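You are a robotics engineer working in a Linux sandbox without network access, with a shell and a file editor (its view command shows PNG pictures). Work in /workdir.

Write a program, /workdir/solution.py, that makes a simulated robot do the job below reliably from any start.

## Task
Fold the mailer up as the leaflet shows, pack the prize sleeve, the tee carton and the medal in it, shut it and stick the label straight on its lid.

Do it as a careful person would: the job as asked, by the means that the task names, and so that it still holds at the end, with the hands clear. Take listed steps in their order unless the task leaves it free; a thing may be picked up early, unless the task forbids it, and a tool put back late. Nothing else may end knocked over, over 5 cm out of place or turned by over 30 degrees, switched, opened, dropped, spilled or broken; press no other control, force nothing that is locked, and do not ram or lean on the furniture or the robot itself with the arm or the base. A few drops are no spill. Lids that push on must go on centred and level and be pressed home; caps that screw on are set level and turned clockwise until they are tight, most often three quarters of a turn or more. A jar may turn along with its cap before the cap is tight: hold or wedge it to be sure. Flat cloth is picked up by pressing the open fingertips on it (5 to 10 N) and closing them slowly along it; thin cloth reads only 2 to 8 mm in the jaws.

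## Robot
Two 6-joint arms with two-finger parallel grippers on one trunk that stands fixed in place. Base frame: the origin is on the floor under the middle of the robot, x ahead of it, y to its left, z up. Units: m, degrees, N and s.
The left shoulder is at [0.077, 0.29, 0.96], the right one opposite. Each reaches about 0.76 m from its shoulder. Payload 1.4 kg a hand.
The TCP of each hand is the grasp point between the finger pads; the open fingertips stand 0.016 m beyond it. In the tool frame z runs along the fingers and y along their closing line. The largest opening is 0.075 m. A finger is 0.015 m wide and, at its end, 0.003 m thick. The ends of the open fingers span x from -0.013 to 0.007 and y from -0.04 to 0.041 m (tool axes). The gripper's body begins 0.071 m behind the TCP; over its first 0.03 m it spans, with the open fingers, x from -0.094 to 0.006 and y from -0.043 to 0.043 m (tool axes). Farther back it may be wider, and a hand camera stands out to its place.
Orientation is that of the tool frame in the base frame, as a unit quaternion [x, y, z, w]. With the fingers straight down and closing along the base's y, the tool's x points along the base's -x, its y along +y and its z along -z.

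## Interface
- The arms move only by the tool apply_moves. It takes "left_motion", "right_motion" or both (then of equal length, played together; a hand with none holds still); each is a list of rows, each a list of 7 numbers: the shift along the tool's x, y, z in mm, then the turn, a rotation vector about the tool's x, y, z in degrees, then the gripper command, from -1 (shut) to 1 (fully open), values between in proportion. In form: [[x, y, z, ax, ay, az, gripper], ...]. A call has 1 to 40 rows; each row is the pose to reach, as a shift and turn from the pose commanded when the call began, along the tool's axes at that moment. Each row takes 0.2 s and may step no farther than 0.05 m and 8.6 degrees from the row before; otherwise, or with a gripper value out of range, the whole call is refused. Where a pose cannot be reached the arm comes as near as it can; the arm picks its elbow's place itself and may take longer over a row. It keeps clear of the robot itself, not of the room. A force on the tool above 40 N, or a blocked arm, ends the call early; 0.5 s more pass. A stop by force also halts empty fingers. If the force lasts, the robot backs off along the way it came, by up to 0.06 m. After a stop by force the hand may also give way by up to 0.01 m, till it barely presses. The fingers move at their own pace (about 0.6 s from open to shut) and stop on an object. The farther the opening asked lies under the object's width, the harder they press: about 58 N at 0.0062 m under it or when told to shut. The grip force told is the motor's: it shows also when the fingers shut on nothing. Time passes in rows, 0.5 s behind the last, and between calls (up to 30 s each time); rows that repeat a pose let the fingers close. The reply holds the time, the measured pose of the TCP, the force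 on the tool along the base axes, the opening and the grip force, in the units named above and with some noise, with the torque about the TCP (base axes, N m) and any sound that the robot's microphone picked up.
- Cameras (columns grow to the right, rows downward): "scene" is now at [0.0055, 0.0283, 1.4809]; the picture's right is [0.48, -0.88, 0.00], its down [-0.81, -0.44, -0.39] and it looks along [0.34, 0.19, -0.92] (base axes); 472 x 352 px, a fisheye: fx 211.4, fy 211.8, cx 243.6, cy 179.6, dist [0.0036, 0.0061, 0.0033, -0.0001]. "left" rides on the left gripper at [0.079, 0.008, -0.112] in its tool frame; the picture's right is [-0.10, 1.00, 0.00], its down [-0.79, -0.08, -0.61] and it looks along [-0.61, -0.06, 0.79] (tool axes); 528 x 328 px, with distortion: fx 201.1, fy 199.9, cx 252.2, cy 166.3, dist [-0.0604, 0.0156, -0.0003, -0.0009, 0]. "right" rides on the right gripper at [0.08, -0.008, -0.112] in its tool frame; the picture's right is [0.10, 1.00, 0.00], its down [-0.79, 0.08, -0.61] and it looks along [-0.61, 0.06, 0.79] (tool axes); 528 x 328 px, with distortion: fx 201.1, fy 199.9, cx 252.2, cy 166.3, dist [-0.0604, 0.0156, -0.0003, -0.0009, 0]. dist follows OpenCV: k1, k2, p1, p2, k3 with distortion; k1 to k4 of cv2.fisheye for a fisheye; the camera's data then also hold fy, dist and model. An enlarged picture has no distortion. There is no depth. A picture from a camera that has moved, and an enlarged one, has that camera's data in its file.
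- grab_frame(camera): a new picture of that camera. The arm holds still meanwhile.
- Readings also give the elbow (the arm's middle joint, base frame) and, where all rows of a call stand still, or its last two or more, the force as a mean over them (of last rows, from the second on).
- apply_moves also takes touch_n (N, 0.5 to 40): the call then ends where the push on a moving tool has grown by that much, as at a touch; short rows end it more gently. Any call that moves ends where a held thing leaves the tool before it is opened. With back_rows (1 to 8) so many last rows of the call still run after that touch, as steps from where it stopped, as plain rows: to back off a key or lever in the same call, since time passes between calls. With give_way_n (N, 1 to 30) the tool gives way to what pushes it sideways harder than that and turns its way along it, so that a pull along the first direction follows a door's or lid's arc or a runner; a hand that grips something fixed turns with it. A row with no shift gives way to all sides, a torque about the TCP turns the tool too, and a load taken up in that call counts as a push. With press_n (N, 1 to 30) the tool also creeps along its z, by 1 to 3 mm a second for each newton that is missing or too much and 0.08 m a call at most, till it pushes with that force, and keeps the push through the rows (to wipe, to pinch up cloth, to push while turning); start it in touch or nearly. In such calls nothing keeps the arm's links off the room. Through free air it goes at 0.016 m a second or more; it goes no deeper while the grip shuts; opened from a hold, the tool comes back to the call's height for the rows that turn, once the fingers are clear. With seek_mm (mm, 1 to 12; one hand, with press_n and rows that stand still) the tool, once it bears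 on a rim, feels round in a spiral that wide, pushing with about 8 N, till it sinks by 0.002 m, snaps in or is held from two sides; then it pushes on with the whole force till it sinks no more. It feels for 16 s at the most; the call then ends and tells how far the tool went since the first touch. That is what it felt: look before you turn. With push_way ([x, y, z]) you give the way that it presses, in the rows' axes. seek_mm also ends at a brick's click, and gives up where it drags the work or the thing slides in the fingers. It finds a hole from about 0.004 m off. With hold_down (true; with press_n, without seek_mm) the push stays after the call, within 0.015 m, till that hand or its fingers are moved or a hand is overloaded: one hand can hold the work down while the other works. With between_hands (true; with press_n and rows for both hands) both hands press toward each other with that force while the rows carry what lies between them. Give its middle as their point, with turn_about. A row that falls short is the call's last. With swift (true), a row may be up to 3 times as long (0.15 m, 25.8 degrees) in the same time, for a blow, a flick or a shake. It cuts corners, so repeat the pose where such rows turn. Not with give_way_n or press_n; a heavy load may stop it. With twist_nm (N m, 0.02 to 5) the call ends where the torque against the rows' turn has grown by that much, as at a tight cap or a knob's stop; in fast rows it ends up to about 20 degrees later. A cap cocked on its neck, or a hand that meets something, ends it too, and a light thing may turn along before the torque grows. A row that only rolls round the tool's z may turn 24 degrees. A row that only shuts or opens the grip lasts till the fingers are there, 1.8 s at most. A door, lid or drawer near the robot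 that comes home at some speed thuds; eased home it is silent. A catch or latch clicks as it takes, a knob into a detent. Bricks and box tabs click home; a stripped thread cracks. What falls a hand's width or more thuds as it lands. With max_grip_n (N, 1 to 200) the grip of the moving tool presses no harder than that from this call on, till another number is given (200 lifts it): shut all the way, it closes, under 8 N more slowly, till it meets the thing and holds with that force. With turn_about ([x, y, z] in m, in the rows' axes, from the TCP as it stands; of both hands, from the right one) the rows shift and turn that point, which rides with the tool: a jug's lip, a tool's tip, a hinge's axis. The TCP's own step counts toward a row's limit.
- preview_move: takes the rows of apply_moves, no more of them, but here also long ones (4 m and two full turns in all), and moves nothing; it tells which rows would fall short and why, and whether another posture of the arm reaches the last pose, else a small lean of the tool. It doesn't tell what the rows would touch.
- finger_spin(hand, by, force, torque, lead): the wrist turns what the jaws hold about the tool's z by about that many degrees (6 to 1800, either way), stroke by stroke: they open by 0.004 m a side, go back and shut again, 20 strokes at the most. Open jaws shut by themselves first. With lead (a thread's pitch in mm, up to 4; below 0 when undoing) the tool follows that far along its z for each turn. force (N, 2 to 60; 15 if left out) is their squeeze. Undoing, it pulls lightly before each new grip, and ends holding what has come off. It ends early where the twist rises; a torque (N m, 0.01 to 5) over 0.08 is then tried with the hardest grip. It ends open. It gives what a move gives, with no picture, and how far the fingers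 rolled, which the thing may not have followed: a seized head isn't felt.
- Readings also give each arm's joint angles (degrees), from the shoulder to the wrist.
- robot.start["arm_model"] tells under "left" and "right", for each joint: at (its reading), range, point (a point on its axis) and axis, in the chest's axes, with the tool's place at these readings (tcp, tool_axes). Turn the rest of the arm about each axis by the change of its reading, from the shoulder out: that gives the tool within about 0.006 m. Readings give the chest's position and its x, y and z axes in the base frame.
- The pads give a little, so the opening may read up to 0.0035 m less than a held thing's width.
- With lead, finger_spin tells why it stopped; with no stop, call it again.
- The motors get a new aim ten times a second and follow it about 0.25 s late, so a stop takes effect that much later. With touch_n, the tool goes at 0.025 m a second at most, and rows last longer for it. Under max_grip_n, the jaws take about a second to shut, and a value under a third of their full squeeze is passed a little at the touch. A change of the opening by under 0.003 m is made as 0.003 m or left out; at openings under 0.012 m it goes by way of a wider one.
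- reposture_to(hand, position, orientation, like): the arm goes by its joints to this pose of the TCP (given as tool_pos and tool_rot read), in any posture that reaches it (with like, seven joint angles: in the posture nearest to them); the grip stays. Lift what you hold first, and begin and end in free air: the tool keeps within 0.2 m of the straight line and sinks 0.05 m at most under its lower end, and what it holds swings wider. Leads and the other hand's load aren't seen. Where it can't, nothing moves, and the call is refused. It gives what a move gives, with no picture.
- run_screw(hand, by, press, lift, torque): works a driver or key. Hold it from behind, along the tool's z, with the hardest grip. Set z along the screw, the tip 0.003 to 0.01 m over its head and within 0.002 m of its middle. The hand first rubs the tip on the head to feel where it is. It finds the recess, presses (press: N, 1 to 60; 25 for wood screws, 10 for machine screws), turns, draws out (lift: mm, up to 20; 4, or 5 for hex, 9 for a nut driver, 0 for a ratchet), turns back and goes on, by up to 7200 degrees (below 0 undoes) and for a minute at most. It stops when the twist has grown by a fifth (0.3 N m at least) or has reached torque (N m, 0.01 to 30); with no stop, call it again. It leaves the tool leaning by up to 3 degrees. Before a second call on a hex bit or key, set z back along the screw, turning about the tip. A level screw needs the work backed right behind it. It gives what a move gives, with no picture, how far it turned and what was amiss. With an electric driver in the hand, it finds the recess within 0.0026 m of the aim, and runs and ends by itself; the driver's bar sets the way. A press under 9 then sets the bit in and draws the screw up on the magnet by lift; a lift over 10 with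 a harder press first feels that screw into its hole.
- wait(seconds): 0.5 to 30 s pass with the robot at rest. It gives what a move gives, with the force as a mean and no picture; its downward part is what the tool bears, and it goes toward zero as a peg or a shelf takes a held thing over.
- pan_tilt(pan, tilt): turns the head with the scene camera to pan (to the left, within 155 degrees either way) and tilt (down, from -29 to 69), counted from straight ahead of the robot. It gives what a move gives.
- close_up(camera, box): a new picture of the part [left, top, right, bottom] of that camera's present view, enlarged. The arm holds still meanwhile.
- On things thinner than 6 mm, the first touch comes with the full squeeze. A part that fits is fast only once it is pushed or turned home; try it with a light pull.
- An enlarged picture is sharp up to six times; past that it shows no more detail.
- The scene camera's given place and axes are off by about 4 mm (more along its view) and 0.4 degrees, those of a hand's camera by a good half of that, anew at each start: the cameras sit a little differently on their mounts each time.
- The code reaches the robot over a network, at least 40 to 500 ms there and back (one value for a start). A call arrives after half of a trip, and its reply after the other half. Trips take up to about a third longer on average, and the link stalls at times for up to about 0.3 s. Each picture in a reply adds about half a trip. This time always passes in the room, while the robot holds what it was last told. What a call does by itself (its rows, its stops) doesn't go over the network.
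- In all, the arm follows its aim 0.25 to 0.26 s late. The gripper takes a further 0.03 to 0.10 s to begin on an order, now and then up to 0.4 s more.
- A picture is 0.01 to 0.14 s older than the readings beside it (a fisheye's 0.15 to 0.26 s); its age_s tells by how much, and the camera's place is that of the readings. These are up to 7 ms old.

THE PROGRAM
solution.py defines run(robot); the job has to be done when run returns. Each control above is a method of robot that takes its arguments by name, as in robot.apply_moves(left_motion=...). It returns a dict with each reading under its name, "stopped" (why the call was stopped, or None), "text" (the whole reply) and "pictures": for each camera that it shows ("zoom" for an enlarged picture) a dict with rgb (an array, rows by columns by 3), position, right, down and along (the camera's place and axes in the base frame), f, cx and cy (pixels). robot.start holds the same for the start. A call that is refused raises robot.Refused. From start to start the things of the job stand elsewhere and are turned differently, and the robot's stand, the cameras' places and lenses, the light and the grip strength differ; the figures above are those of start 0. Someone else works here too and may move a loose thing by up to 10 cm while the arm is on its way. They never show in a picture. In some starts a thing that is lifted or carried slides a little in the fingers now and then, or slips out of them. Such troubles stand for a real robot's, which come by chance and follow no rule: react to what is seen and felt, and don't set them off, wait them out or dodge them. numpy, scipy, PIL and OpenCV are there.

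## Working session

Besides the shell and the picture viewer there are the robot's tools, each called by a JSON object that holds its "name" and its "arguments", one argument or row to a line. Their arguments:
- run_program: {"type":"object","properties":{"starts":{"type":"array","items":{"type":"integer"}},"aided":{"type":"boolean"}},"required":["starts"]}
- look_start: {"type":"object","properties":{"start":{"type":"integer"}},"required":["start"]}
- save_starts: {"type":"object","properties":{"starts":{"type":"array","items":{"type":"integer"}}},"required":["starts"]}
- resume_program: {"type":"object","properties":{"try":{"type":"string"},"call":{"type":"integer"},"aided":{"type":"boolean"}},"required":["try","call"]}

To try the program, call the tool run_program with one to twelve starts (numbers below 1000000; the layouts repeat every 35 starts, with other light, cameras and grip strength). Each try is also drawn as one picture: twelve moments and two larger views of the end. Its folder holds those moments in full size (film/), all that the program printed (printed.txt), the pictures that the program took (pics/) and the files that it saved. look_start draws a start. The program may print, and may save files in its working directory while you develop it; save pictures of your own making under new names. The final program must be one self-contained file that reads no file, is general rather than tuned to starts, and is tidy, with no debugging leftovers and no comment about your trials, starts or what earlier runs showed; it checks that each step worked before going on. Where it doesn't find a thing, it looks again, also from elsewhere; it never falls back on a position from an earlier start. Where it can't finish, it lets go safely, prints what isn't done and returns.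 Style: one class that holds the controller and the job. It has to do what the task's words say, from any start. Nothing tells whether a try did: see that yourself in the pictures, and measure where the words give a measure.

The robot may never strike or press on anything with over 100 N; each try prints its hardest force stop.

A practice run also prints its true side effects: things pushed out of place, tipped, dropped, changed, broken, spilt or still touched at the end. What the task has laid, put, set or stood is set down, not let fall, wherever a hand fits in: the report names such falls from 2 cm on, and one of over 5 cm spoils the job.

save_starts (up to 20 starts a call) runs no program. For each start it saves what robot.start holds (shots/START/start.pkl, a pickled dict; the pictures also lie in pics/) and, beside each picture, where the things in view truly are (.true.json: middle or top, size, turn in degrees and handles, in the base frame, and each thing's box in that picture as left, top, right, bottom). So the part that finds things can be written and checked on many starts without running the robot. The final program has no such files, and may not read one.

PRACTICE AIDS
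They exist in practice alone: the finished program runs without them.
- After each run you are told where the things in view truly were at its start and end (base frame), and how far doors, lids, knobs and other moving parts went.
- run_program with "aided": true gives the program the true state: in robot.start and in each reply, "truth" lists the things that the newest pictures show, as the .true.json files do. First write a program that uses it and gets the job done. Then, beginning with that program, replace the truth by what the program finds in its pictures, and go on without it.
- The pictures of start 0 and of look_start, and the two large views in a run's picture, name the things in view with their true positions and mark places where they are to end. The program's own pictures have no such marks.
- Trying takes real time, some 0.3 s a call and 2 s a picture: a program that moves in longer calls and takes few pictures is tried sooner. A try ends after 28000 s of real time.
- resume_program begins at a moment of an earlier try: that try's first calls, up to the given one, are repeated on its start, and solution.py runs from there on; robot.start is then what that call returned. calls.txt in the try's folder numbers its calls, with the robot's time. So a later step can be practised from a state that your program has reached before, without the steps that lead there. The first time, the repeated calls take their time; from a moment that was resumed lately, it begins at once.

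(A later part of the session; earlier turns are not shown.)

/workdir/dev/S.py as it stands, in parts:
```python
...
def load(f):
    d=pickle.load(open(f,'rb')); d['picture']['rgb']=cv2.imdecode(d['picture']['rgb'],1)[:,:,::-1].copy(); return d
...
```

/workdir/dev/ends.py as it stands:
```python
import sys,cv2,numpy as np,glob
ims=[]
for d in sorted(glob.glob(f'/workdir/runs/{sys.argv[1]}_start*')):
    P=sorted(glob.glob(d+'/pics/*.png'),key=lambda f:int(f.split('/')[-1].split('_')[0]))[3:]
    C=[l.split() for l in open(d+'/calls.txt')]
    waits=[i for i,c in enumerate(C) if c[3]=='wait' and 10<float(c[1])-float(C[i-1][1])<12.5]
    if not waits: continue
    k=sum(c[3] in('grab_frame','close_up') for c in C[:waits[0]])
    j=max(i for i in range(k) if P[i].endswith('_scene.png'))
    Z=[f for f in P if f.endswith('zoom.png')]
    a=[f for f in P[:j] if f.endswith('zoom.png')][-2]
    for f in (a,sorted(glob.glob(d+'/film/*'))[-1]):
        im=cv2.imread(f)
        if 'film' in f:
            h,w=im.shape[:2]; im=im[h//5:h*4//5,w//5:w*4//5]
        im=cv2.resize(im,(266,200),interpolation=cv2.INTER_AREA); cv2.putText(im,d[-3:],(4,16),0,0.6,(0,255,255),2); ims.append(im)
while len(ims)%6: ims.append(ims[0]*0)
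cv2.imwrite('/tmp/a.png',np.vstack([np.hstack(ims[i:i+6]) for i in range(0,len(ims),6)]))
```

{"name": "run_program", "arguments": {
  "starts": [411,418,419,420,421,422,423,424,425,426,427,428]
}}

```text
start 411: the program ran to its end; ended at 1222 s after 535 calls; force stops 0; side effects: none; picture: runs/156_start411/film.png
truly, at the start (base frame, m): mailer middle [0.493, 0.099, 0.741], turned 55.0 degrees; prize sleeve middle [0.476, 0.328, 0.761], turned -128.0 degrees; mailer inside top [0.489, 0.101, 0.743], turned 55.0 degrees; tee carton middle [0.322, 0.353, 0.749], turned -156.0 degrees; medal middle [0.46, -0.233, 0.749], turned 72.0 degrees; label middle [0.595, -0.072, 0.804], turned -79.0 degrees; mailer tuck flap middle [0.309, 0.23, 0.741], turned to -0.0 degrees (shut 90.0, open 0.0); mailer lid middle [0.368, 0.188, 0.741], turned to -0.0 degrees (shut 90.0, open 0.0); mailer right lid wing middle [0.421, 0.264, 0.741], turned to 0.0 degrees (shut 90.0, open 0.0); mailer left lid wing middle [0.314, 0.113, 0.741], turned to 0.0 degrees (shut 90.0, open 0.0); mailer back wall middle [0.429, 0.144, 0.741], turned to -0.0 degrees (shut 90.0, open 0.0); mailer right back ear middle [0.489, 0.226, 0.741], turned to 0.0 degrees (shut 90.0, open 0.0); mailer left back ear middle [0.372, 0.061, 0.741], turned to 0.0 degrees (shut 90.0, open 0.0); mailer right outer wall middle [0.557, 0.19, 0.741], turned to -0.0 degrees (shut 90.0, open 0.0); mailer left outer wall middle [0.428, 0.008, 0.741], turned to -0.0 degrees (shut 90.0, open 0.0); mailer right wall top middle [0.576, 0.216, 0.741], turned to -0.0 degrees (shut 90.0, open 0.0)
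truly, at the end (base frame, m): mailer middle [0.392, -0.001, 0.741], turned -89.0 degrees; prize sleeve middle [0.394, 0.036, 0.764], turned -179.0 degrees; mailer inside top [0.396, -0.001, 0.743], turned -89.0 degrees; tee carton middle [0.401, -0.026, 0.752], turned 179.0 degrees; label middle [0.394, -0.021, 0.798], turned -89.0 degrees; mailer left wall top middle [0.391, 0.079, 0.798], turned to 94.7 degrees (shut 90.0, open 0.0); mailer left front ear middle [0.363, 0.079, 0.769], turned to 89.4 degrees (shut 90.0, open 0.0); mailer right wall top middle [0.393, -0.081, 0.798], turned to 94.7 degrees (shut 90.0, open 0.0); mailer right front ear middle [0.365, -0.081, 0.769], turned to 89.4 degrees (shut 90.0, open 0.0); mailer left outer wall middle [0.391, 0.083, 0.77], turned to 89.5 degrees (shut 90.0, open 0.0)
truly, parts that move: mailer tuck flap turns from 90 (shut) to 0 (open) degrees: -0 at the start, -11 to 133.6 on the way, 88.1 at the end; mailer lid turns from 90 (shut) to 0 (open) degrees: -0 at the start, -11.3 to 91.5 on the way, 91.4 at the end; mailer right lid wing turns from 90 (shut) to 0 (open) degrees: 0 at the start, 0 to 145.2 on the way, 88.9 at the end; mailer left lid wing turns from 90 (shut) to 0 (open) degrees: 0 at the start, -13.7 to 145 on the way, 88.9 at the end; mailer back wall turns from 90 (shut) to 0 (open) degrees: -0 at the start, -0 to 137.3 on the way, 91.3 at the end; mailer right back ear turns from 90 (shut) to 0 (open) degrees: 0 at the start, -4.8 to 137.7 on the way, 89.4 at the end; mailer left back ear turns from 90 (shut) to 0 (open) degrees: 0 at the start, -1.6 to 137.7 on the way, 89.4 at the end; mailer right outer wall turns from 90 (shut) to 0 (open) degrees: -0 at the start, -1.5 to 90.4 on the way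, 89.5 at the end
The mailer is folded, packed, shut and labelled.

start 418: the program ran to its end; ended at 1403 s after 561 calls; force stops 0; side effects: none; picture: runs/156_start418/film.png
truly, at the start (base frame, m): mailer middle [0.386, 0.065, 0.741], turned -110.0 degrees; prize sleeve middle [0.59, 0.218, 0.761], turned -58.0 degrees; mailer inside top [0.39, 0.063, 0.743], turned -110.0 degrees; tee carton middle [0.336, 0.38, 0.749], turned -19.0 degrees; medal middle [0.33, -0.277, 0.749], turned -27.0 degrees; label middle [0.413, -0.256, 0.804], turned -67.0 degrees; mailer right inner wall middle [0.326, -0.1, 0.741], turned to -0.0 degrees (shut 90.0, open 0.0); mailer right wall top middle [0.337, -0.071, 0.741], turned to -0.0 degrees (shut 90.0, open 0.0); mailer right outer wall middle [0.348, -0.041, 0.741], turned to -0.0 degrees (shut 90.0, open 0.0); mailer right front ear middle [0.28, -0.004, 0.741], turned to -0.0 degrees (shut 90.0, open 0.0); mailer right back ear middle [0.423, -0.056, 0.741], turned to 0.0 degrees (shut 90.0, open 0.0); label block middle [0.438, -0.245, 0.772], turned -67.0 degrees; mailer right lid wing middle [0.498, -0.075, 0.741], turned to 0.0 degrees (shut 90.0, open 0.0); mailer left front ear middle [0.349, 0.186, 0.741], turned to -0.0 degrees (shut 90.0, open 0.0); mailer front wall middle [0.313, 0.091, 0.741], turned to 0.0 degrees (shut 90.0, open 0.0); mailer back wall middle [0.459, 0.038, 0.741], turned to -0.0 degrees (shut 90.0, open 0.0)
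truly, at the end (base frame, m): mailer middle [0.407, 0.036, 0.741], turned -82.0 degrees; prize sleeve middle [0.404, 0.072, 0.764], turned 8.0 degrees; tee carton middle [0.42, 0.013, 0.752], turned 8.0 degrees; label middle [0.416, 0.017, 0.798], turned -81.0 degrees; label block middle [0.438, -0.245, 0.772], turned -67.0 degrees; mailer left wall top middle [0.396, 0.115, 0.798], turned to 94.7 degrees (shut 90.0, open 0.0); mailer left front ear middle [0.368, 0.111, 0.769], turned to 89.4 degrees (shut 90.0, open 0.0); mailer left outer wall middle [0.395, 0.119, 0.77], turned to 89.5 degrees (shut 90.0, open 0.0); mailer left inner wall middle [0.396, 0.112, 0.77], turned to 84.5 degrees (shut 90.0, open 0.0); mailer left lid wing middle [0.398, 0.108, 0.776], turned to 88.9 degrees (shut 90.0, open 0.0)
truly, parts that move: mailer right inner wall turns from 90 (shut) to 0 (open) degrees: -0 at the start, -0.2 to 109.3 on the way, 84.5 at the end; mailer right wall top turns from 90 (shut) to 0 (open) degrees: -0 at the start, -0.2 to 98.4 on the way, 94.7 at the end; mailer right outer wall turns from 90 (shut) to 0 (open) degrees: -0 at the start, -0.3 to 90.4 on the way, 89.5 at the end; mailer right front ear turns from 90 (shut) to 0 (open) degrees: -0 at the start, -24.8 to 144.9 on the way, 89.4 at the end; mailer right back ear turns from 90 (shut) to 0 (open) degrees: 0 at the start, -1.4 to 137.5 on the way, 89.4 at the end; mailer right lid wing turns from 90 (shut) to 0 (open) degrees: 0 at the start, -1 to 144.8 on the way, 88.9 at the end; mailer left front ear turns from 90 (shut) to 0 (open) degrees: -0 at the start, -24.8 to 144.5 on the way, 89.4 at the end; mailer front wall turns from 90 (shut) to 0 (open) degrees: 0 at the start, 0 to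 147 on the way, 89.1 at the end
The mailer is folded, packed, shut and labelled.

start 419: the program ran to its end; ended at 1416 s after 562 calls; force stops 0; side effects: none; picture: runs/156_start419/film.png
truly, at the start (base frame, m): mailer middle [0.456, 0.008, 0.741], turned -56.0 degrees; prize sleeve middle [0.383, 0.268, 0.761], turned 103.0 degrees; mailer inside top [0.459, 0.01, 0.743], turned -56.0 degrees; tee carton middle [0.547, 0.297, 0.749], turned -50.0 degrees; medal middle [0.4, -0.306, 0.749], turned 105.0 degrees; label middle [0.566, -0.238, 0.804], turned -69.0 degrees; mailer front wall middle [0.392, -0.036, 0.741], turned to 0.0 degrees (shut 90.0, open 0.0); mailer left inner wall middle [0.357, 0.152, 0.741], turned to -0.0 degrees (shut 90.0, open 0.0); mailer left wall top middle [0.375, 0.126, 0.741], turned to -0.0 degrees (shut 90.0, open 0.0); mailer left front ear middle [0.336, 0.048, 0.741], turned to -0.0 degrees (shut 90.0, open 0.0); mailer left outer wall middle [0.393, 0.1, 0.741], turned to -0.0 degrees (shut 90.0, open 0.0); mailer right front ear middle [0.451, -0.119, 0.741], turned to -0.0 degrees (shut 90.0, open 0.0); mailer left back ear middle [0.462, 0.134, 0.741], turned to 0.0 degrees (shut 90.0, open 0.0); mailer right outer wall middle [0.519, -0.085, 0.741], turned to -0.0 degrees (shut 90.0, open 0.0); mailer right wall top middle [0.537, -0.111, 0.741], turned to -0.0 degrees (shut 90.0, open 0.0); mailer back wall middle [0.52, 0.052, 0.741], turned to -0.0 degrees (shut 90.0, open 0.0)
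truly, at the end (base frame, m): mailer middle [0.429, -0.031, 0.741], turned -99.0 degrees; prize sleeve middle [0.436, 0.002, 0.764], turned 170.0 degrees; tee carton middle [0.433, -0.057, 0.752], turned -9.0 degrees; label middle [0.43, -0.053, 0.798], turned -99.0 degrees; mailer right wall top middle [0.417, -0.11, 0.798], turned to 94.7 degrees (shut 90.0, open 0.0); mailer right front ear middle [0.389, -0.106, 0.769], turned to 89.4 degrees (shut 90.0, open 0.0); mailer right outer wall middle [0.416, -0.113, 0.77], turned to 89.5 degrees (shut 90.0, open 0.0); mailer right inner wall middle [0.417, -0.106, 0.77], turned to 84.5 degrees (shut 90.0, open 0.0); mailer right lid wing middle [0.419, -0.103, 0.776], turned to 88.9 degrees (shut 90.0, open 0.0)
truly, parts that move: mailer front wall turns from 90 (shut) to 0 (open) degrees: 0 at the start, 0 to 147.1 on the way, 89.1 at the end; mailer left inner wall turns from 90 (shut) to 0 (open) degrees: -0 at the start, -0 to 109.1 on the way, 84.5 at the end; mailer left wall top turns from 90 (shut) to 0 (open) degrees: -0 at the start, -0 to 98.5 on the way, 94.7 at the end; mailer left front ear turns from 90 (shut) to 0 (open) degrees: -0 at the start, -25 to 144.6 on the way, 89.4 at the end; mailer left outer wall turns from 90 (shut) to 0 (open) degrees: -0 at the start, -2.7 to 90.5 on the way, 89.5 at the end; mailer right front ear turns from 90 (shut) to 0 (open) degrees: -0 at the start, -25 to 144.3 on the way, 89.4 at the end; mailer left back ear turns from 90 (shut) to 0 (open) degrees: 0 at the start, -1.3 to 137.8 on the way, 89.4 at the end; mailer right outer wall turns from 90 (shut) to 0 (open) degrees: -0 at the start, -1.2 to 90.5 on the way, 89.5 at the end
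The mailer is folded, packed, shut and labelled.

start 420: the program ran to its end; ended at 1419 s after 596 calls; force stops 0; side effects: none; picture: runs/156_start420/film.png
truly, at the start (base frame, m): mailer middle [0.488, -0.029, 0.741], turned 128.0 degrees; prize sleeve middle [0.713, 0.239, 0.761], turned 170.0 degrees; mailer inside top [0.485, -0.032, 0.743], turned 128.0 degrees; tee carton middle [0.38, 0.276, 0.749], turned 98.0 degrees; medal middle [0.486, -0.264, 0.749], turned 179.0 degrees; label middle [0.644, -0.265, 0.804], turned -62.0 degrees; mailer right inner wall middle [0.38, 0.108, 0.741], turned to -0.0 degrees (shut 90.0, open 0.0); mailer right wall top middle [0.399, 0.083, 0.741], turned to -0.0 degrees (shut 90.0, open 0.0); mailer right outer wall middle [0.419, 0.058, 0.741], turned to -0.0 degrees (shut 90.0, open 0.0); mailer right back ear middle [0.366, 0.003, 0.741], turned to 0.0 degrees (shut 90.0, open 0.0); mailer right lid wing middle [0.31, -0.052, 0.741], turned to 0.0 degrees (shut 90.0, open 0.0); mailer right front ear middle [0.485, 0.097, 0.741], turned to -0.0 degrees (shut 90.0, open 0.0); mailer back wall middle [0.427, -0.078, 0.741], turned to -0.0 degrees (shut 90.0, open 0.0); mailer lid middle [0.368, -0.125, 0.741], turned to -0.0 degrees (shut 90.0, open 0.0); mailer front wall middle [0.549, 0.019, 0.741], turned to 0.0 degrees (shut 90.0, open 0.0); mailer tuck flap middle [0.311, -0.169, 0.741], turned to -0.0 degrees (shut 90.0, open 0.0)
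truly, at the end (base frame, m): mailer middle [0.396, 0.007, 0.741], turned -88.0 degrees; prize sleeve middle [0.397, 0.044, 0.764], turned -180.0 degrees; mailer inside top [0.4, 0.007, 0.743], turned -88.0 degrees; tee carton middle [0.404, -0.015, 0.752], turned -179.0 degrees; label middle [0.397, -0.01, 0.798], turned -89.0 degrees; mailer left wall top middle [0.393, 0.087, 0.798], turned to 94.7 degrees (shut 90.0, open 0.0); mailer left front ear middle [0.365, 0.086, 0.769], turned to 89.4 degrees (shut 90.0, open 0.0)
truly, parts that move: mailer right inner wall turns from 90 (shut) to 0 (open) degrees: -0 at the start, -0 to 108.8 on the way, 84.5 at the end; mailer right wall top turns from 90 (shut) to 0 (open) degrees: -0 at the start, -0.2 to 99.5 on the way, 94.7 at the end; mailer right outer wall turns from 90 (shut) to 0 (open) degrees: -0 at the start, -1.6 to 90.4 on the way, 89.5 at the end; mailer right back ear turns from 90 (shut) to 0 (open) degrees: 0 at the start, -1.3 to 138.2 on the way, 89.4 at the end; mailer right lid wing turns from 90 (shut) to 0 (open) degrees: 0 at the start, -1.5 to 145.4 on the way, 88.9 at the end; mailer right front ear turns from 90 (shut) to 0 (open) degrees: -0 at the start, -25.3 to 143.8 on the way, 89.4 at the end; mailer back wall turns from 90 (shut) to 0 (open) degrees: -0 at the start, -0.1 to 137.1 on the way, 91.3 at the end; mailer lid turns from 90 (shut) to 0 (open) degrees: -0 at the start, -5.8 to 91.5 on the way, 91.4 at the end
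The mailer is folded, packed, shut and labelled.

start 421: the program ran to its end; ended at 1221 s after 517 calls; force stops 0; side effects: none; picture: runs/156_start421/film.png
truly, at the start (base frame, m): mailer middle [0.472, -0.141, 0.741], turned -121.0 degrees; prize sleeve middle [0.574, 0.139, 0.761], turned -54.0 degrees; mailer inside top [0.475, -0.144, 0.743], turned -121.0 degrees; tee carton middle [0.494, 0.311, 0.749], turned 155.0 degrees; medal middle [0.396, -0.404, 0.749], turned -145.0 degrees; label middle [0.596, -0.368, 0.804], turned -115.0 degrees; mailer right front ear middle [0.354, -0.188, 0.741], turned to -0.0 degrees (shut 90.0, open 0.0); mailer right inner wall middle [0.381, -0.291, 0.741], turned to -0.0 degrees (shut 90.0, open 0.0); mailer right wall top middle [0.397, -0.264, 0.741], turned to -0.0 degrees (shut 90.0, open 0.0); mailer right outer wall middle [0.414, -0.237, 0.741], turned to -0.0 degrees (shut 90.0, open 0.0); mailer right back ear middle [0.484, -0.267, 0.741], turned to 0.0 degrees (shut 90.0, open 0.0); mailer front wall middle [0.406, -0.101, 0.741], turned to 0.0 degrees (shut 90.0, open 0.0); mailer back wall middle [0.538, -0.182, 0.741], turned to -0.0 degrees (shut 90.0, open 0.0); mailer right lid wing middle [0.555, -0.301, 0.741], turned to 0.0 degrees (shut 90.0, open 0.0); mailer left front ear middle [0.46, -0.015, 0.741], turned to -0.0 degrees (shut 90.0, open 0.0); mailer lid middle [0.603, -0.222, 0.741], turned to -0.0 degrees (shut 90.0, open 0.0)
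truly, at the end (base frame, m): mailer middle [0.397, -0.003, 0.741], turned -90.0 degrees; prize sleeve middle [0.4, 0.031, 0.764], turned 0.0 degrees; mailer inside top [0.401, -0.003, 0.743], turned -90.0 degrees; tee carton middle [0.406, -0.03, 0.752], turned 179.0 degrees; label middle [0.397, -0.022, 0.798], turned -90.0 degrees; mailer left wall top middle [0.398, 0.077, 0.798], turned to 94.7 degrees (shut 90.0, open 0.0); mailer right wall top middle [0.396, -0.084, 0.798], turned to 94.7 degrees (shut 90.0, open 0.0); mailer left front ear middle [0.369, 0.077, 0.769], turned to 89.4 degrees (shut 90.0, open 0.0); mailer right front ear middle [0.368, -0.083, 0.769], turned to 89.4 degrees (shut 90.0, open 0.0)
truly, parts that move: mailer right front ear turns from 90 (shut) to 0 (open) degrees: -0 at the start, -24.5 to 145.2 on the way, 89.4 at the end; mailer right inner wall turns from 90 (shut) to 0 (open) degrees: -0 at the start, -0.1 to 109.3 on the way, 84.5 at the end; mailer right wall top turns from 90 (shut) to 0 (open) degrees: -0 at the start, -0.2 to 98.7 on the way, 94.7 at the end; mailer right outer wall turns from 90 (shut) to 0 (open) degrees: -0 at the start, -0.3 to 90.4 on the way, 89.5 at the end; mailer right back ear turns from 90 (shut) to 0 (open) degrees: 0 at the start, -1.3 to 137 on the way, 89.4 at the end; mailer front wall turns from 90 (shut) to 0 (open) degrees: 0 at the start, 0 to 146.9 on the way, 89.1 at the end; mailer back wall turns from 90 (shut) to 0 (open) degrees: -0 at the start, -0 to 137 on the way, 91.3 at the end; mailer right lid wing turns from 90 (shut) to 0 (open) degrees: 0 at the start, -1.5 to 144.3 on the way, 88.9 at the end
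The mailer is folded, packed, shut and labelled.

start 422: the program ran to its end; ended at 1240 s after 545 calls; force stops 0; side effects: none; picture: runs/156_start422/film.png
truly, at the start (base frame, m): mailer middle [0.343, -0.037, 0.741], turned -121.0 degrees; prize sleeve middle [0.496, 0.195, 0.761], turned 161.0 degrees; mailer inside top [0.347, -0.039, 0.743], turned -121.0 degrees; tee carton middle [0.365, 0.202, 0.749], turned -77.0 degrees; medal middle [0.357, -0.313, 0.749], turned -132.0 degrees; label middle [0.505, -0.273, 0.804], turned -113.0 degrees; mailer left front ear middle [0.329, 0.089, 0.741], turned to -0.0 degrees (shut 90.0, open 0.0); mailer right back ear middle [0.357, -0.163, 0.741], turned to 0.0 degrees (shut 90.0, open 0.0); mailer right outer wall middle [0.286, -0.133, 0.741], turned to -0.0 degrees (shut 90.0, open 0.0); mailer right wall top middle [0.27, -0.161, 0.741], turned to -0.0 degrees (shut 90.0, open 0.0); mailer left outer wall middle [0.4, 0.06, 0.741], turned to -0.0 degrees (shut 90.0, open 0.0); mailer right lid wing middle [0.428, -0.195, 0.741], turned to 0.0 degrees (shut 90.0, open 0.0); mailer front wall middle [0.277, 0.003, 0.741], turned to 0.0 degrees (shut 90.0, open 0.0); mailer right inner wall middle [0.254, -0.187, 0.741], turned to -0.0 degrees (shut 90.0, open 0.0); mailer left wall top middle [0.417, 0.087, 0.741], turned to -0.0 degrees (shut 90.0, open 0.0); mailer left inner wall middle [0.432, 0.114, 0.741], turned to -0.0 degrees (shut 90.0, open 0.0)
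truly, at the end (base frame, m): mailer middle [0.41, 0.045, 0.741], turned -81.0 degrees; prize sleeve middle [0.407, 0.08, 0.764], turned -171.0 degrees; tee carton middle [0.423, 0.021, 0.752], turned 9.0 degrees; label middle [0.415, 0.031, 0.798], turned -79.0 degrees; label block middle [0.53, -0.283, 0.772], turned -113.0 degrees; mailer left wall top middle [0.397, 0.124, 0.798], turned to 94.7 degrees (shut 90.0, open 0.0); mailer left front ear middle [0.37, 0.119, 0.769], turned to 89.4 degrees (shut 90.0, open 0.0); mailer left outer wall middle [0.397, 0.127, 0.77], turned to 89.5 degrees (shut 90.0, open 0.0); mailer left inner wall middle [0.398, 0.12, 0.77], turned to 84.5 degrees (shut 90.0, open 0.0); mailer left lid wing middle [0.4, 0.117, 0.776], turned to 88.9 degrees (shut 90.0, open 0.0)
truly, parts that move: mailer left front ear turns from 90 (shut) to 0 (open) degrees: -0 at the start, -25.6 to 145.2 on the way, 89.4 at the end; mailer right back ear turns from 90 (shut) to 0 (open) degrees: 0 at the start, -1.4 to 137.4 on the way, 89.4 at the end; mailer right outer wall turns from 90 (shut) to 0 (open) degrees: -0 at the start, -0.7 to 90.4 on the way, 89.5 at the end; mailer right wall top turns from 90 (shut) to 0 (open) degrees: -0 at the start, -0.2 to 97.7 on the way, 94.7 at the end; mailer left outer wall turns from 90 (shut) to 0 (open) degrees: -0 at the start, -3.4 to 90.4 on the way, 89.5 at the end; mailer right lid wing turns from 90 (shut) to 0 (open) degrees: 0 at the start, -0.4 to 144.8 on the way, 88.9 at the end; mailer front wall turns from 90 (shut) to 0 (open) degrees: 0 at the start, 0 to 147.3 on the way, 89.1 at the end; mailer right inner wall turns from 90 (shut) to 0 (open) degrees: -0 at the start, -0.1 to 110.3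 on the way, 84.6 at the end
The mailer is folded, packed, shut and labelled.

start 423: the program ran to its end; ended at 1260 s after 562 calls; force stops 0; side effects: none; picture: runs/156_start423/film.png
truly, at the start (base frame, m): mailer middle [0.353, -0.045, 0.741], turned -68.0 degrees; prize sleeve middle [0.523, 0.247, 0.761], turned -86.0 degrees; mailer inside top [0.357, -0.043, 0.743], turned -68.0 degrees; tee carton middle [0.343, 0.263, 0.749], turned 36.0 degrees; medal middle [0.25, -0.315, 0.749], turned -64.0 degrees; label middle [0.401, -0.306, 0.804], turned -83.0 degrees; mailer right front ear middle [0.321, -0.167, 0.741], turned to -0.0 degrees (shut 90.0, open 0.0); mailer right wall top middle [0.407, -0.178, 0.741], turned to -0.0 degrees (shut 90.0, open 0.0); mailer right outer wall middle [0.395, -0.148, 0.741], turned to -0.0 degrees (shut 90.0, open 0.0); mailer right inner wall middle [0.419, -0.207, 0.741], turned to -0.0 degrees (shut 90.0, open 0.0); label block middle [0.429, -0.303, 0.772], turned -83.0 degrees; mailer front wall middle [0.282, -0.074, 0.741], turned to 0.0 degrees (shut 90.0, open 0.0); mailer right back ear middle [0.462, -0.11, 0.741], turned to 0.0 degrees (shut 90.0, open 0.0); mailer left wall top middle [0.299, 0.088, 0.741], turned to -0.0 degrees (shut 90.0, open 0.0); mailer left inner wall middle [0.287, 0.117, 0.741], turned to -0.0 degrees (shut 90.0, open 0.0); mailer left outer wall middle [0.311, 0.059, 0.741], turned to -0.0 degrees (shut 90.0, open 0.0)
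truly, at the end (base frame, m): mailer middle [0.394, 0.019, 0.741], turned -88.0 degrees; prize sleeve middle [0.394, 0.058, 0.764], turned 2.0 degrees; tee carton middle [0.401, 0.015, 0.752], turned 1.0 degrees; label middle [0.391, -0.004, 0.798], turned -87.0 degrees; label block middle [0.429, -0.303, 0.772], turned -83.0 degrees; mailer left wall top middle [0.39, 0.099, 0.798], turned to 94.7 degrees (shut 90.0, open 0.0); mailer left front ear middle [0.362, 0.098, 0.769], turned to 89.4 degrees (shut 90.0, open 0.0); mailer left outer wall middle [0.39, 0.103, 0.77], turned to 89.5 degrees (shut 90.0, open 0.0); mailer left inner wall middle [0.39, 0.096, 0.77], turned to 84.5 degrees (shut 90.0, open 0.0); mailer left lid wing middle [0.392, 0.092, 0.776], turned to 88.9 degrees (shut 90.0, open 0.0)
truly, parts that move: mailer right front ear turns from 90 (shut) to 0 (open) degrees: -0 at the start, -23.8 to 143.9 on the way, 89.4 at the end; mailer right wall top turns from 90 (shut) to 0 (open) degrees: -0 at the start, -0.4 to 98.3 on the way, 93.8 at the end; mailer right outer wall turns from 90 (shut) to 0 (open) degrees: -0 at the start, -0.1 to 90.4 on the way, 89.5 at the end; mailer right inner wall turns from 90 (shut) to 0 (open) degrees: -0 at the start, -0 to 109.7 on the way, 85.5 at the end; mailer front wall turns from 90 (shut) to 0 (open) degrees: 0 at the start, 0 to 146.7 on the way, 89.1 at the end; mailer right back ear turns from 90 (shut) to 0 (open) degrees: 0 at the start, -1.3 to 134.1 on the way, 89.4 at the end; mailer left wall top turns from 90 (shut) to 0 (open) degrees: -0 at the start, -0 to 98.3 on the way, 94.7 at the end; mailer left inner wall turns from 90 (shut) to 0 (open) degrees: -0 at the start, -0 to 106.3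 on the way, 84.5 at the end
The mailer is folded, packed, shut and labelled.

start 424: the program ran to its end; ended at 1251 s after 542 calls; force stops 0; side effects: none; picture: runs/156_start424/film.png
truly, at the start (base frame, m): mailer middle [0.458, 0.077, 0.741], turned -84.0 degrees; prize sleeve middle [0.502, 0.413, 0.761], turned -88.0 degrees; mailer inside top [0.462, 0.077, 0.743], turned -84.0 degrees; tee carton middle [0.37, 0.348, 0.749], turned -21.0 degrees; medal middle [0.412, -0.292, 0.749], turned -82.0 degrees; label middle [0.573, -0.186, 0.804], turned -121.0 degrees; mailer right front ear middle [0.393, -0.031, 0.741], turned to -0.0 degrees (shut 90.0, open 0.0); mailer right inner wall middle [0.476, -0.097, 0.741], turned to -0.0 degrees (shut 90.0, open 0.0); mailer right wall top middle [0.472, -0.066, 0.741], turned to -0.0 degrees (shut 90.0, open 0.0); mailer left front ear middle [0.372, 0.17, 0.741], turned to -0.0 degrees (shut 90.0, open 0.0); mailer right outer wall middle [0.469, -0.034, 0.741], turned to -0.0 degrees (shut 90.0, open 0.0); mailer front wall middle [0.381, 0.069, 0.741], turned to 0.0 degrees (shut 90.0, open 0.0); mailer left outer wall middle [0.446, 0.188, 0.741], turned to -0.0 degrees (shut 90.0, open 0.0); mailer left wall top middle [0.443, 0.22, 0.741], turned to -0.0 degrees (shut 90.0, open 0.0); mailer left inner wall middle [0.44, 0.251, 0.741], turned to -0.0 degrees (shut 90.0, open 0.0); mailer right back ear middle [0.544, -0.016, 0.741], turned to 0.0 degrees (shut 90.0, open 0.0)
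truly, at the end (base frame, m): mailer middle [0.415, 0.013, 0.741], turned -87.0 degrees; prize sleeve middle [0.416, 0.049, 0.764], turned -177.0 degrees; tee carton middle [0.425, -0.011, 0.752], turned 2.0 degrees; label middle [0.417, -0.005, 0.798], turned -87.0 degrees; mailer left wall top middle [0.411, 0.093, 0.798], turned to 94.7 degrees (shut 90.0, open 0.0); mailer left front ear middle [0.383, 0.091, 0.769], turned to 89.4 degrees (shut 90.0, open 0.0); mailer left outer wall middle [0.411, 0.096, 0.77], turned to 89.5 degrees (shut 90.0, open 0.0); mailer left inner wall middle [0.412, 0.089, 0.77], turned to 84.5 degrees (shut 90.0, open 0.0); mailer left lid wing middle [0.413, 0.085, 0.776], turned to 88.9 degrees (shut 90.0, open 0.0)
truly, parts that move: mailer right front ear turns from 90 (shut) to 0 (open) degrees: -0 at the start, -26.6 to 144.5 on the way, 89.4 at the end; mailer right inner wall turns from 90 (shut) to 0 (open) degrees: -0 at the start, -0.2 to 109.5 on the way, 84.5 at the end; mailer right wall top turns from 90 (shut) to 0 (open) degrees: -0 at the start, -0.2 to 100.2 on the way, 94.7 at the end; mailer left front ear turns from 90 (shut) to 0 (open) degrees: -0 at the start, -26.6 to 144.2 on the way, 89.4 at the end; mailer right outer wall turns from 90 (shut) to 0 (open) degrees: -0 at the start, -1.5 to 90.4 on the way, 89.5 at the end; mailer front wall turns from 90 (shut) to 0 (open) degrees: 0 at the start, 0 to 147.6 on the way, 89.1 at the end; mailer left outer wall turns from 90 (shut) to 0 (open) degrees: -0 at the start, -1.3 to 90.4 on the way, 89.5 at the end; mailer left wall top turns from 90 (shut) to 0 (open) degrees: -0 at the start, -0.8 to 98.2 on the way, 94.7 at the end
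The mailer is folded, packed, shut and labelled.

start 425: the program ran to its end; ended at 1254 s after 569 calls; force stops 0; side effects: none; picture: runs/156_start425/film.png
truly, at the start (base frame, m): mailer middle [0.444, -0.029, 0.741], turned -118.0 degrees; prize sleeve middle [0.468, 0.28, 0.761], turned 95.0 degrees; mailer inside top [0.447, -0.03, 0.743], turned -118.0 degrees; tee carton middle [0.581, 0.204, 0.749], turned 141.0 degrees; medal middle [0.439, -0.367, 0.749], turned 32.0 degrees; label middle [0.519, -0.357, 0.804], turned -74.0 degrees; mailer right front ear middle [0.329, -0.083, 0.741], turned to -0.0 degrees (shut 90.0, open 0.0); mailer right inner wall middle [0.362, -0.183, 0.741], turned to -0.0 degrees (shut 90.0, open 0.0); mailer right wall top middle [0.377, -0.156, 0.741], turned to -0.0 degrees (shut 90.0, open 0.0); mailer right outer wall middle [0.391, -0.128, 0.741], turned to -0.0 degrees (shut 90.0, open 0.0); mailer front wall middle [0.375, 0.007, 0.741], turned to 0.0 degrees (shut 90.0, open 0.0); mailer right back ear middle [0.464, -0.153, 0.741], turned to 0.0 degrees (shut 90.0, open 0.0); mailer back wall middle [0.512, -0.065, 0.741], turned to -0.0 degrees (shut 90.0, open 0.0); mailer right lid wing middle [0.536, -0.182, 0.741], turned to 0.0 degrees (shut 90.0, open 0.0); mailer left front ear middle [0.423, 0.096, 0.741], turned to -0.0 degrees (shut 90.0, open 0.0); mailer lid middle [0.579, -0.1, 0.741], turned to -0.0 degrees (shut 90.0, open 0.0)
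truly, at the end (base frame, m): mailer middle [0.404, 0.019, 0.741], turned -87.0 degrees; prize sleeve middle [0.405, 0.054, 0.764], turned -178.0 degrees; tee carton middle [0.415, -0.006, 0.752], turned -177.0 degrees; label middle [0.411, -0.005, 0.798], turned -87.0 degrees; label block middle [0.546, -0.349, 0.772], turned -74.0 degrees; mailer left wall top middle [0.401, 0.099, 0.798], turned to 94.7 degrees (shut 90.0, open 0.0); mailer left front ear middle [0.372, 0.097, 0.769], turned to 89.4 degrees (shut 90.0, open 0.0); mailer left outer wall middle [0.4, 0.102, 0.77], turned to 89.5 degrees (shut 90.0, open 0.0); mailer left inner wall middle [0.401, 0.095, 0.77], turned to 84.6 degrees (shut 90.0, open 0.0); mailer left lid wing middle [0.402, 0.091, 0.776], turned to 88.9 degrees (shut 90.0, open 0.0)
truly, parts that move: mailer right front ear turns from 90 (shut) to 0 (open) degrees: -0 at the start, -25.8 to 145.7 on the way, 89.4 at the end; mailer right inner wall turns from 90 (shut) to 0 (open) degrees: -0 at the start, -0.1 to 108.9 on the way, 84.6 at the end; mailer right wall top turns from 90 (shut) to 0 (open) degrees: -0 at the start, -0.2 to 98.7 on the way, 94.7 at the end; mailer right outer wall turns from 90 (shut) to 0 (open) degrees: -0 at the start, -0.1 to 90.4 on the way, 89.5 at the end; mailer front wall turns from 90 (shut) to 0 (open) degrees: 0 at the start, 0 to 147.3 on the way, 89.1 at the end; mailer right back ear turns from 90 (shut) to 0 (open) degrees: 0 at the start, -1.3 to 137 on the way, 89.4 at the end; mailer back wall turns from 90 (shut) to 0 (open) degrees: -0 at the start, -0 to 136.9 on the way, 91.3 at the end; mailer right lid wing turns from 90 (shut) to 0 (open) degrees: 0 at the start, 0 to 144.3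 on the way, 88.9 at the end
The mailer is folded, packed, shut and labelled.

start 426: the program ran to its end; ended at 1265 s after 529 calls; force stops 0; side effects: none; picture: runs/156_start426/film.png
truly, at the start (base frame, m): mailer middle [0.338, -0.056, 0.741], turned -104.0 degrees; prize sleeve middle [0.489, 0.182, 0.761], turned 120.0 degrees; mailer inside top [0.342, -0.057, 0.743], turned -104.0 degrees; tee carton middle [0.308, 0.23, 0.749], turned -32.0 degrees; medal middle [0.355, -0.381, 0.749], turned -11.0 degrees; label middle [0.586, -0.265, 0.804], turned -62.0 degrees; mailer left front ear middle [0.289, 0.06, 0.741], turned to -0.0 degrees (shut 90.0, open 0.0); mailer left outer wall middle [0.366, 0.052, 0.741], turned to -0.0 degrees (shut 90.0, open 0.0); mailer left wall top middle [0.373, 0.083, 0.741], turned to -0.0 degrees (shut 90.0, open 0.0); mailer left inner wall middle [0.381, 0.113, 0.741], turned to -0.0 degrees (shut 90.0, open 0.0); mailer left back ear middle [0.437, 0.023, 0.741], turned to 0.0 degrees (shut 90.0, open 0.0); mailer front wall middle [0.263, -0.037, 0.741], turned to 0.0 degrees (shut 90.0, open 0.0); mailer right outer wall middle [0.311, -0.165, 0.741], turned to -0.0 degrees (shut 90.0, open 0.0); mailer right wall top middle [0.303, -0.196, 0.741], turned to -0.0 degrees (shut 90.0, open 0.0); mailer right front ear middle [0.24, -0.136, 0.741], turned to -0.0 degrees (shut 90.0, open 0.0); mailer right inner wall middle [0.296, -0.226, 0.741], turned to -0.0 degrees (shut 90.0, open 0.0)
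truly, at the end (base frame, m): mailer middle [0.415, 0.039, 0.741], turned -79.0 degrees; prize sleeve middle [0.411, 0.073, 0.764], turned -170.0 degrees; tee carton middle [0.428, 0.016, 0.752], turned 10.0 degrees; label middle [0.422, 0.018, 0.798], turned -79.0 degrees; mailer left wall top middle [0.401, 0.117, 0.798], turned to 94.7 degrees (shut 90.0, open 0.0); mailer left front ear middle [0.373, 0.112, 0.769], turned to 89.4 degrees (shut 90.0, open 0.0); mailer left outer wall middle [0.4, 0.121, 0.77], turned to 89.5 degrees (shut 90.0, open 0.0); mailer left inner wall middle [0.401, 0.114, 0.77], turned to 84.5 degrees (shut 90.0, open 0.0); mailer left lid wing middle [0.403, 0.11, 0.776], turned to 88.9 degrees (shut 90.0, open 0.0)
truly, parts that move: mailer left front ear turns from 90 (shut) to 0 (open) degrees: -0 at the start, -24.3 to 144.9 on the way, 89.4 at the end; mailer left outer wall turns from 90 (shut) to 0 (open) degrees: -0 at the start, -1.4 to 90.4 on the way, 89.5 at the end; mailer left wall top turns from 90 (shut) to 0 (open) degrees: -0 at the start, -0 to 98.4 on the way, 94.7 at the end; mailer left inner wall turns from 90 (shut) to 0 (open) degrees: -0 at the start, -0 to 104.9 on the way, 84.5 at the end; mailer left back ear turns from 90 (shut) to 0 (open) degrees: 0 at the start, -1.7 to 137.9 on the way, 89.4 at the end; mailer front wall turns from 90 (shut) to 0 (open) degrees: 0 at the start, 0 to 146.8 on the way, 89.1 at the end; mailer right outer wall turns from 90 (shut) to 0 (open) degrees: -0 at the start, -0.3 to 90.4 on the way, 89.5 at the end; mailer right wall top turns from 90 (shut) to 0 (open) degrees: -0 at the start, -0.2 to 98.2 on the way, 94.7 at the end
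The mailer is folded, packed, shut and labelled.

start 427: the program ran to its end; ended at 1309 s after 526 calls; force stops 0; side effects: none; picture: runs/156_start427/film.png
truly, at the start (base frame, m): mailer middle [0.384, -0.1, 0.741], turned -99.0 degrees; prize sleeve middle [0.421, 0.264, 0.761], turned 2.0 degrees; mailer inside top [0.388, -0.101, 0.743], turned -99.0 degrees; tee carton middle [0.637, 0.115, 0.749], turned -128.0 degrees; medal middle [0.36, -0.384, 0.749], turned -53.0 degrees; label middle [0.59, -0.313, 0.804], turned -78.0 degrees; mailer left front ear middle [0.325, 0.012, 0.741], turned to -0.0 degrees (shut 90.0, open 0.0); mailer front wall middle [0.308, -0.088, 0.741], turned to 0.0 degrees (shut 90.0, open 0.0); mailer right wall top middle [0.362, -0.242, 0.741], turned to -0.0 degrees (shut 90.0, open 0.0); mailer right inner wall middle [0.357, -0.273, 0.741], turned to -0.0 degrees (shut 90.0, open 0.0); mailer right front ear middle [0.294, -0.188, 0.741], turned to -0.0 degrees (shut 90.0, open 0.0); mailer left outer wall middle [0.401, 0.011, 0.741], turned to -0.0 degrees (shut 90.0, open 0.0); mailer left wall top middle [0.406, 0.042, 0.741], turned to -0.0 degrees (shut 90.0, open 0.0); mailer right outer wall middle [0.367, -0.211, 0.741], turned to -0.0 degrees (shut 90.0, open 0.0); mailer left inner wall middle [0.411, 0.073, 0.741], turned to -0.0 degrees (shut 90.0, open 0.0); mailer right back ear middle [0.444, -0.212, 0.741], turned to 0.0 degrees (shut 90.0, open 0.0)
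truly, at the end (base frame, m): mailer middle [0.409, 0.026, 0.741], turned -90.0 degrees; prize sleeve middle [0.412, 0.059, 0.764], turned 0.0 degrees; label middle [0.409, 0.008, 0.798], turned -89.0 degrees; mailer left wall top middle [0.409, 0.106, 0.798], turned to 94.7 degrees (shut 90.0, open 0.0); mailer left front ear middle [0.381, 0.106, 0.769], turned to 89.4 degrees (shut 90.0, open 0.0); mailer left outer wall middle [0.409, 0.109, 0.77], turned to 89.5 degrees (shut 90.0, open 0.0); mailer left inner wall middle [0.409, 0.102, 0.77], turned to 84.5 degrees (shut 90.0, open 0.0)
truly, parts that move: mailer left front ear turns from 90 (shut) to 0 (open) degrees: -0 at the start, -25.9 to 144.8 on the way, 89.4 at the end; mailer front wall turns from 90 (shut) to 0 (open) degrees: 0 at the start, 0 to 147.4 on the way, 89.1 at the end; mailer right wall top turns from 90 (shut) to 0 (open) degrees: -0 at the start, -0.2 to 98.1 on the way, 94.7 at the end; mailer right inner wall turns from 90 (shut) to 0 (open) degrees: -0 at the start, -0 to 104.9 on the way, 84.5 at the end; mailer right front ear turns from 90 (shut) to 0 (open) degrees: -0 at the start, -25.9 to 145 on the way, 89.4 at the end; mailer left outer wall turns from 90 (shut) to 0 (open) degrees: -0 at the start, -1.6 to 90.4 on the way, 89.5 at the end; mailer left wall top turns from 90 (shut) to 0 (open) degrees: -0 at the start, -0 to 105.8 on the way, 94.7 at the end; mailer right outer wall turns from 90 (shut) to 0 (open) degrees: -0 at the start, -0.1 to 90.4 on the way, 89.5 at the end
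The mailer is folded, packed, shut and labelled.

start 428: the program ran to its end; ended at 1201 s after 541 calls; force stops 0; side effects: none; picture: runs/156_start428/film.png
truly, at the start (base frame, m): mailer middle [0.374, 0.0, 0.741], turned -124.0 degrees; prize sleeve middle [0.415, 0.291, 0.761], turned -46.0 degrees; mailer inside top [0.377, -0.002, 0.743], turned -124.0 degrees; tee carton middle [0.313, 0.265, 0.749], turned 76.0 degrees; medal middle [0.357, -0.258, 0.749], turned 25.0 degrees; label middle [0.538, -0.246, 0.804], turned -61.0 degrees; mailer right outer wall middle [0.312, -0.093, 0.741], turned to -0.0 degrees (shut 90.0, open 0.0); mailer right wall top middle [0.294, -0.12, 0.741], turned to -0.0 degrees (shut 90.0, open 0.0); mailer left front ear middle [0.367, 0.126, 0.741], turned to -0.0 degrees (shut 90.0, open 0.0); mailer right inner wall middle [0.277, -0.145, 0.741], turned to -0.0 degrees (shut 90.0, open 0.0); mailer right back ear middle [0.381, -0.127, 0.741], turned to 0.0 degrees (shut 90.0, open 0.0); mailer right front ear middle [0.255, -0.042, 0.741], turned to -0.0 degrees (shut 90.0, open 0.0); mailer left outer wall middle [0.437, 0.093, 0.741], turned to -0.0 degrees (shut 90.0, open 0.0); mailer left wall top middle [0.454, 0.119, 0.741], turned to -0.0 degrees (shut 90.0, open 0.0); mailer left inner wall middle [0.472, 0.145, 0.741], turned to -0.0 degrees (shut 90.0, open 0.0); mailer front wall middle [0.31, 0.043, 0.741], turned to 0.0 degrees (shut 90.0, open 0.0)
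truly, at the end (base frame, m): mailer middle [0.412, 0.029, 0.741], turned -87.0 degrees; prize sleeve middle [0.412, 0.064, 0.764], turned 1.0 degrees; tee carton middle [0.422, 0.003, 0.752], turned 1.0 degrees; label middle [0.415, 0.007, 0.798], turned -87.0 degrees; mailer left wall top middle [0.408, 0.109, 0.798], turned to 94.7 degrees (shut 90.0, open 0.0); mailer left front ear middle [0.38, 0.107, 0.769], turned to 89.4 degrees (shut 90.0, open 0.0); mailer left outer wall middle [0.408, 0.112, 0.77], turned to 89.5 degrees (shut 90.0, open 0.0); mailer left inner wall middle [0.409, 0.105, 0.77], turned to 84.5 degrees (shut 90.0, open 0.0); mailer left lid wing middle [0.41, 0.101, 0.776], turned to 88.9 degrees (shut 90.0, open 0.0); label block middle [0.563, -0.233, 0.772], turned -61.0 degrees
truly, parts that move: mailer right outer wall turns from 90 (shut) to 0 (open) degrees: -0 at the start, -0.8 to 90.4 on the way, 89.5 at the end; mailer right wall top turns from 90 (shut) to 0 (open) degrees: -0 at the start, -0.2 to 106 on the way, 94.7 at the end; mailer left front ear turns from 90 (shut) to 0 (open) degrees: -0 at the start, -24.7 to 144.5 on the way, 89.4 at the end; mailer right inner wall turns from 90 (shut) to 0 (open) degrees: -0 at the start, -0.1 to 110.6 on the way, 84.5 at the end; mailer right back ear turns from 90 (shut) to 0 (open) degrees: 0 at the start, -1.3 to 137.9 on the way, 89.4 at the end; mailer right front ear turns from 90 (shut) to 0 (open) degrees: -0 at the start, -24.7 to 144.2 on the way, 89.4 at the end; mailer left outer wall turns from 90 (shut) to 0 (open) degrees: -0 at the start, -3.7 to 90.4 on the way, 89.5 at the end; mailer left wall top turns from 90 (shut) to 0 (open) degrees: -0 at the start,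 -0.1 to 98.2 on the way, 94.7 at the end
The mailer is folded, packed, shut and labelled.
```

```bash
cd /workdir && cmp solution.py runs/156_start428/solution.py && echo same; python3 dev/ends.py 156 && cp /tmp/a.png /tmp/ends156.png; python3 - <<'E'
import glob,cv2,numpy as np,json
ims=[]
for d in sorted(glob.glob('/workdir/runs/156_start*')):
    Z=sorted(glob.glob(d+'/pics/*_zoom.png'))
    pos=lambda f:json.load(open(f[:-4]+'.json'))['position'][2]
    side=[f for f in Z if pos(f)<1.3][-1]; top=[f for f in Z if pos(f)>1.3][-1]
    for f in (side,top):
        im=cv2.resize(cv2.imread(f),(266,200),interpolation=cv2.INTER_AREA); cv2.putText(im,d[-3:],(4,16),0,0.6,(0,255,255),2); ims.append(im)
cv2.imwrite('/tmp/shut156.png',np.vstack([np.hstack(ims[i:i+6]) for i in range(0,len(ims),6)]))
E
grep -n -i "truth\|pickle\|open(\|start [0-9]\|trial\|debug" solution.py; sed -n 1,28p solution.py
```

```text
same
1666:    def reopen(self, hand='right'):
1713:            self.reopen()
"""Fold up the mailer, pack the three prizes, shut the lid and stick the label on it.

Lengths are in mm and angles in degrees; world axes are the base's, with z counted from the table top.
A place is (x, y, yaw) on the table. Hand poses are given in the frame of a place as the right hand needs
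them, and are mirrored in x for the left hand.
"""
import re
from collections import namedtuple
from contextlib import suppress
from functools import partial
from itertools import product

import cv2
import numpy as np
from scipy.ndimage import binary_fill_holes, distance_transform_edt, map_coordinates
from scipy.optimize import lsq_linear
from scipy.spatial import cKDTree
from scipy.spatial.transform import Rotation

HANDS = ('left', 'right')
SIDE = {'left': -1, 'right': 1}
OTHER = {'left': 'right', 'right': 'left'}
X, Y, Z = np.eye(3)
TABLE = 740 * Z
MIDDLE = 480 * X  # of the arms' working range


# ---------------------------------------------------------------- geometry
```

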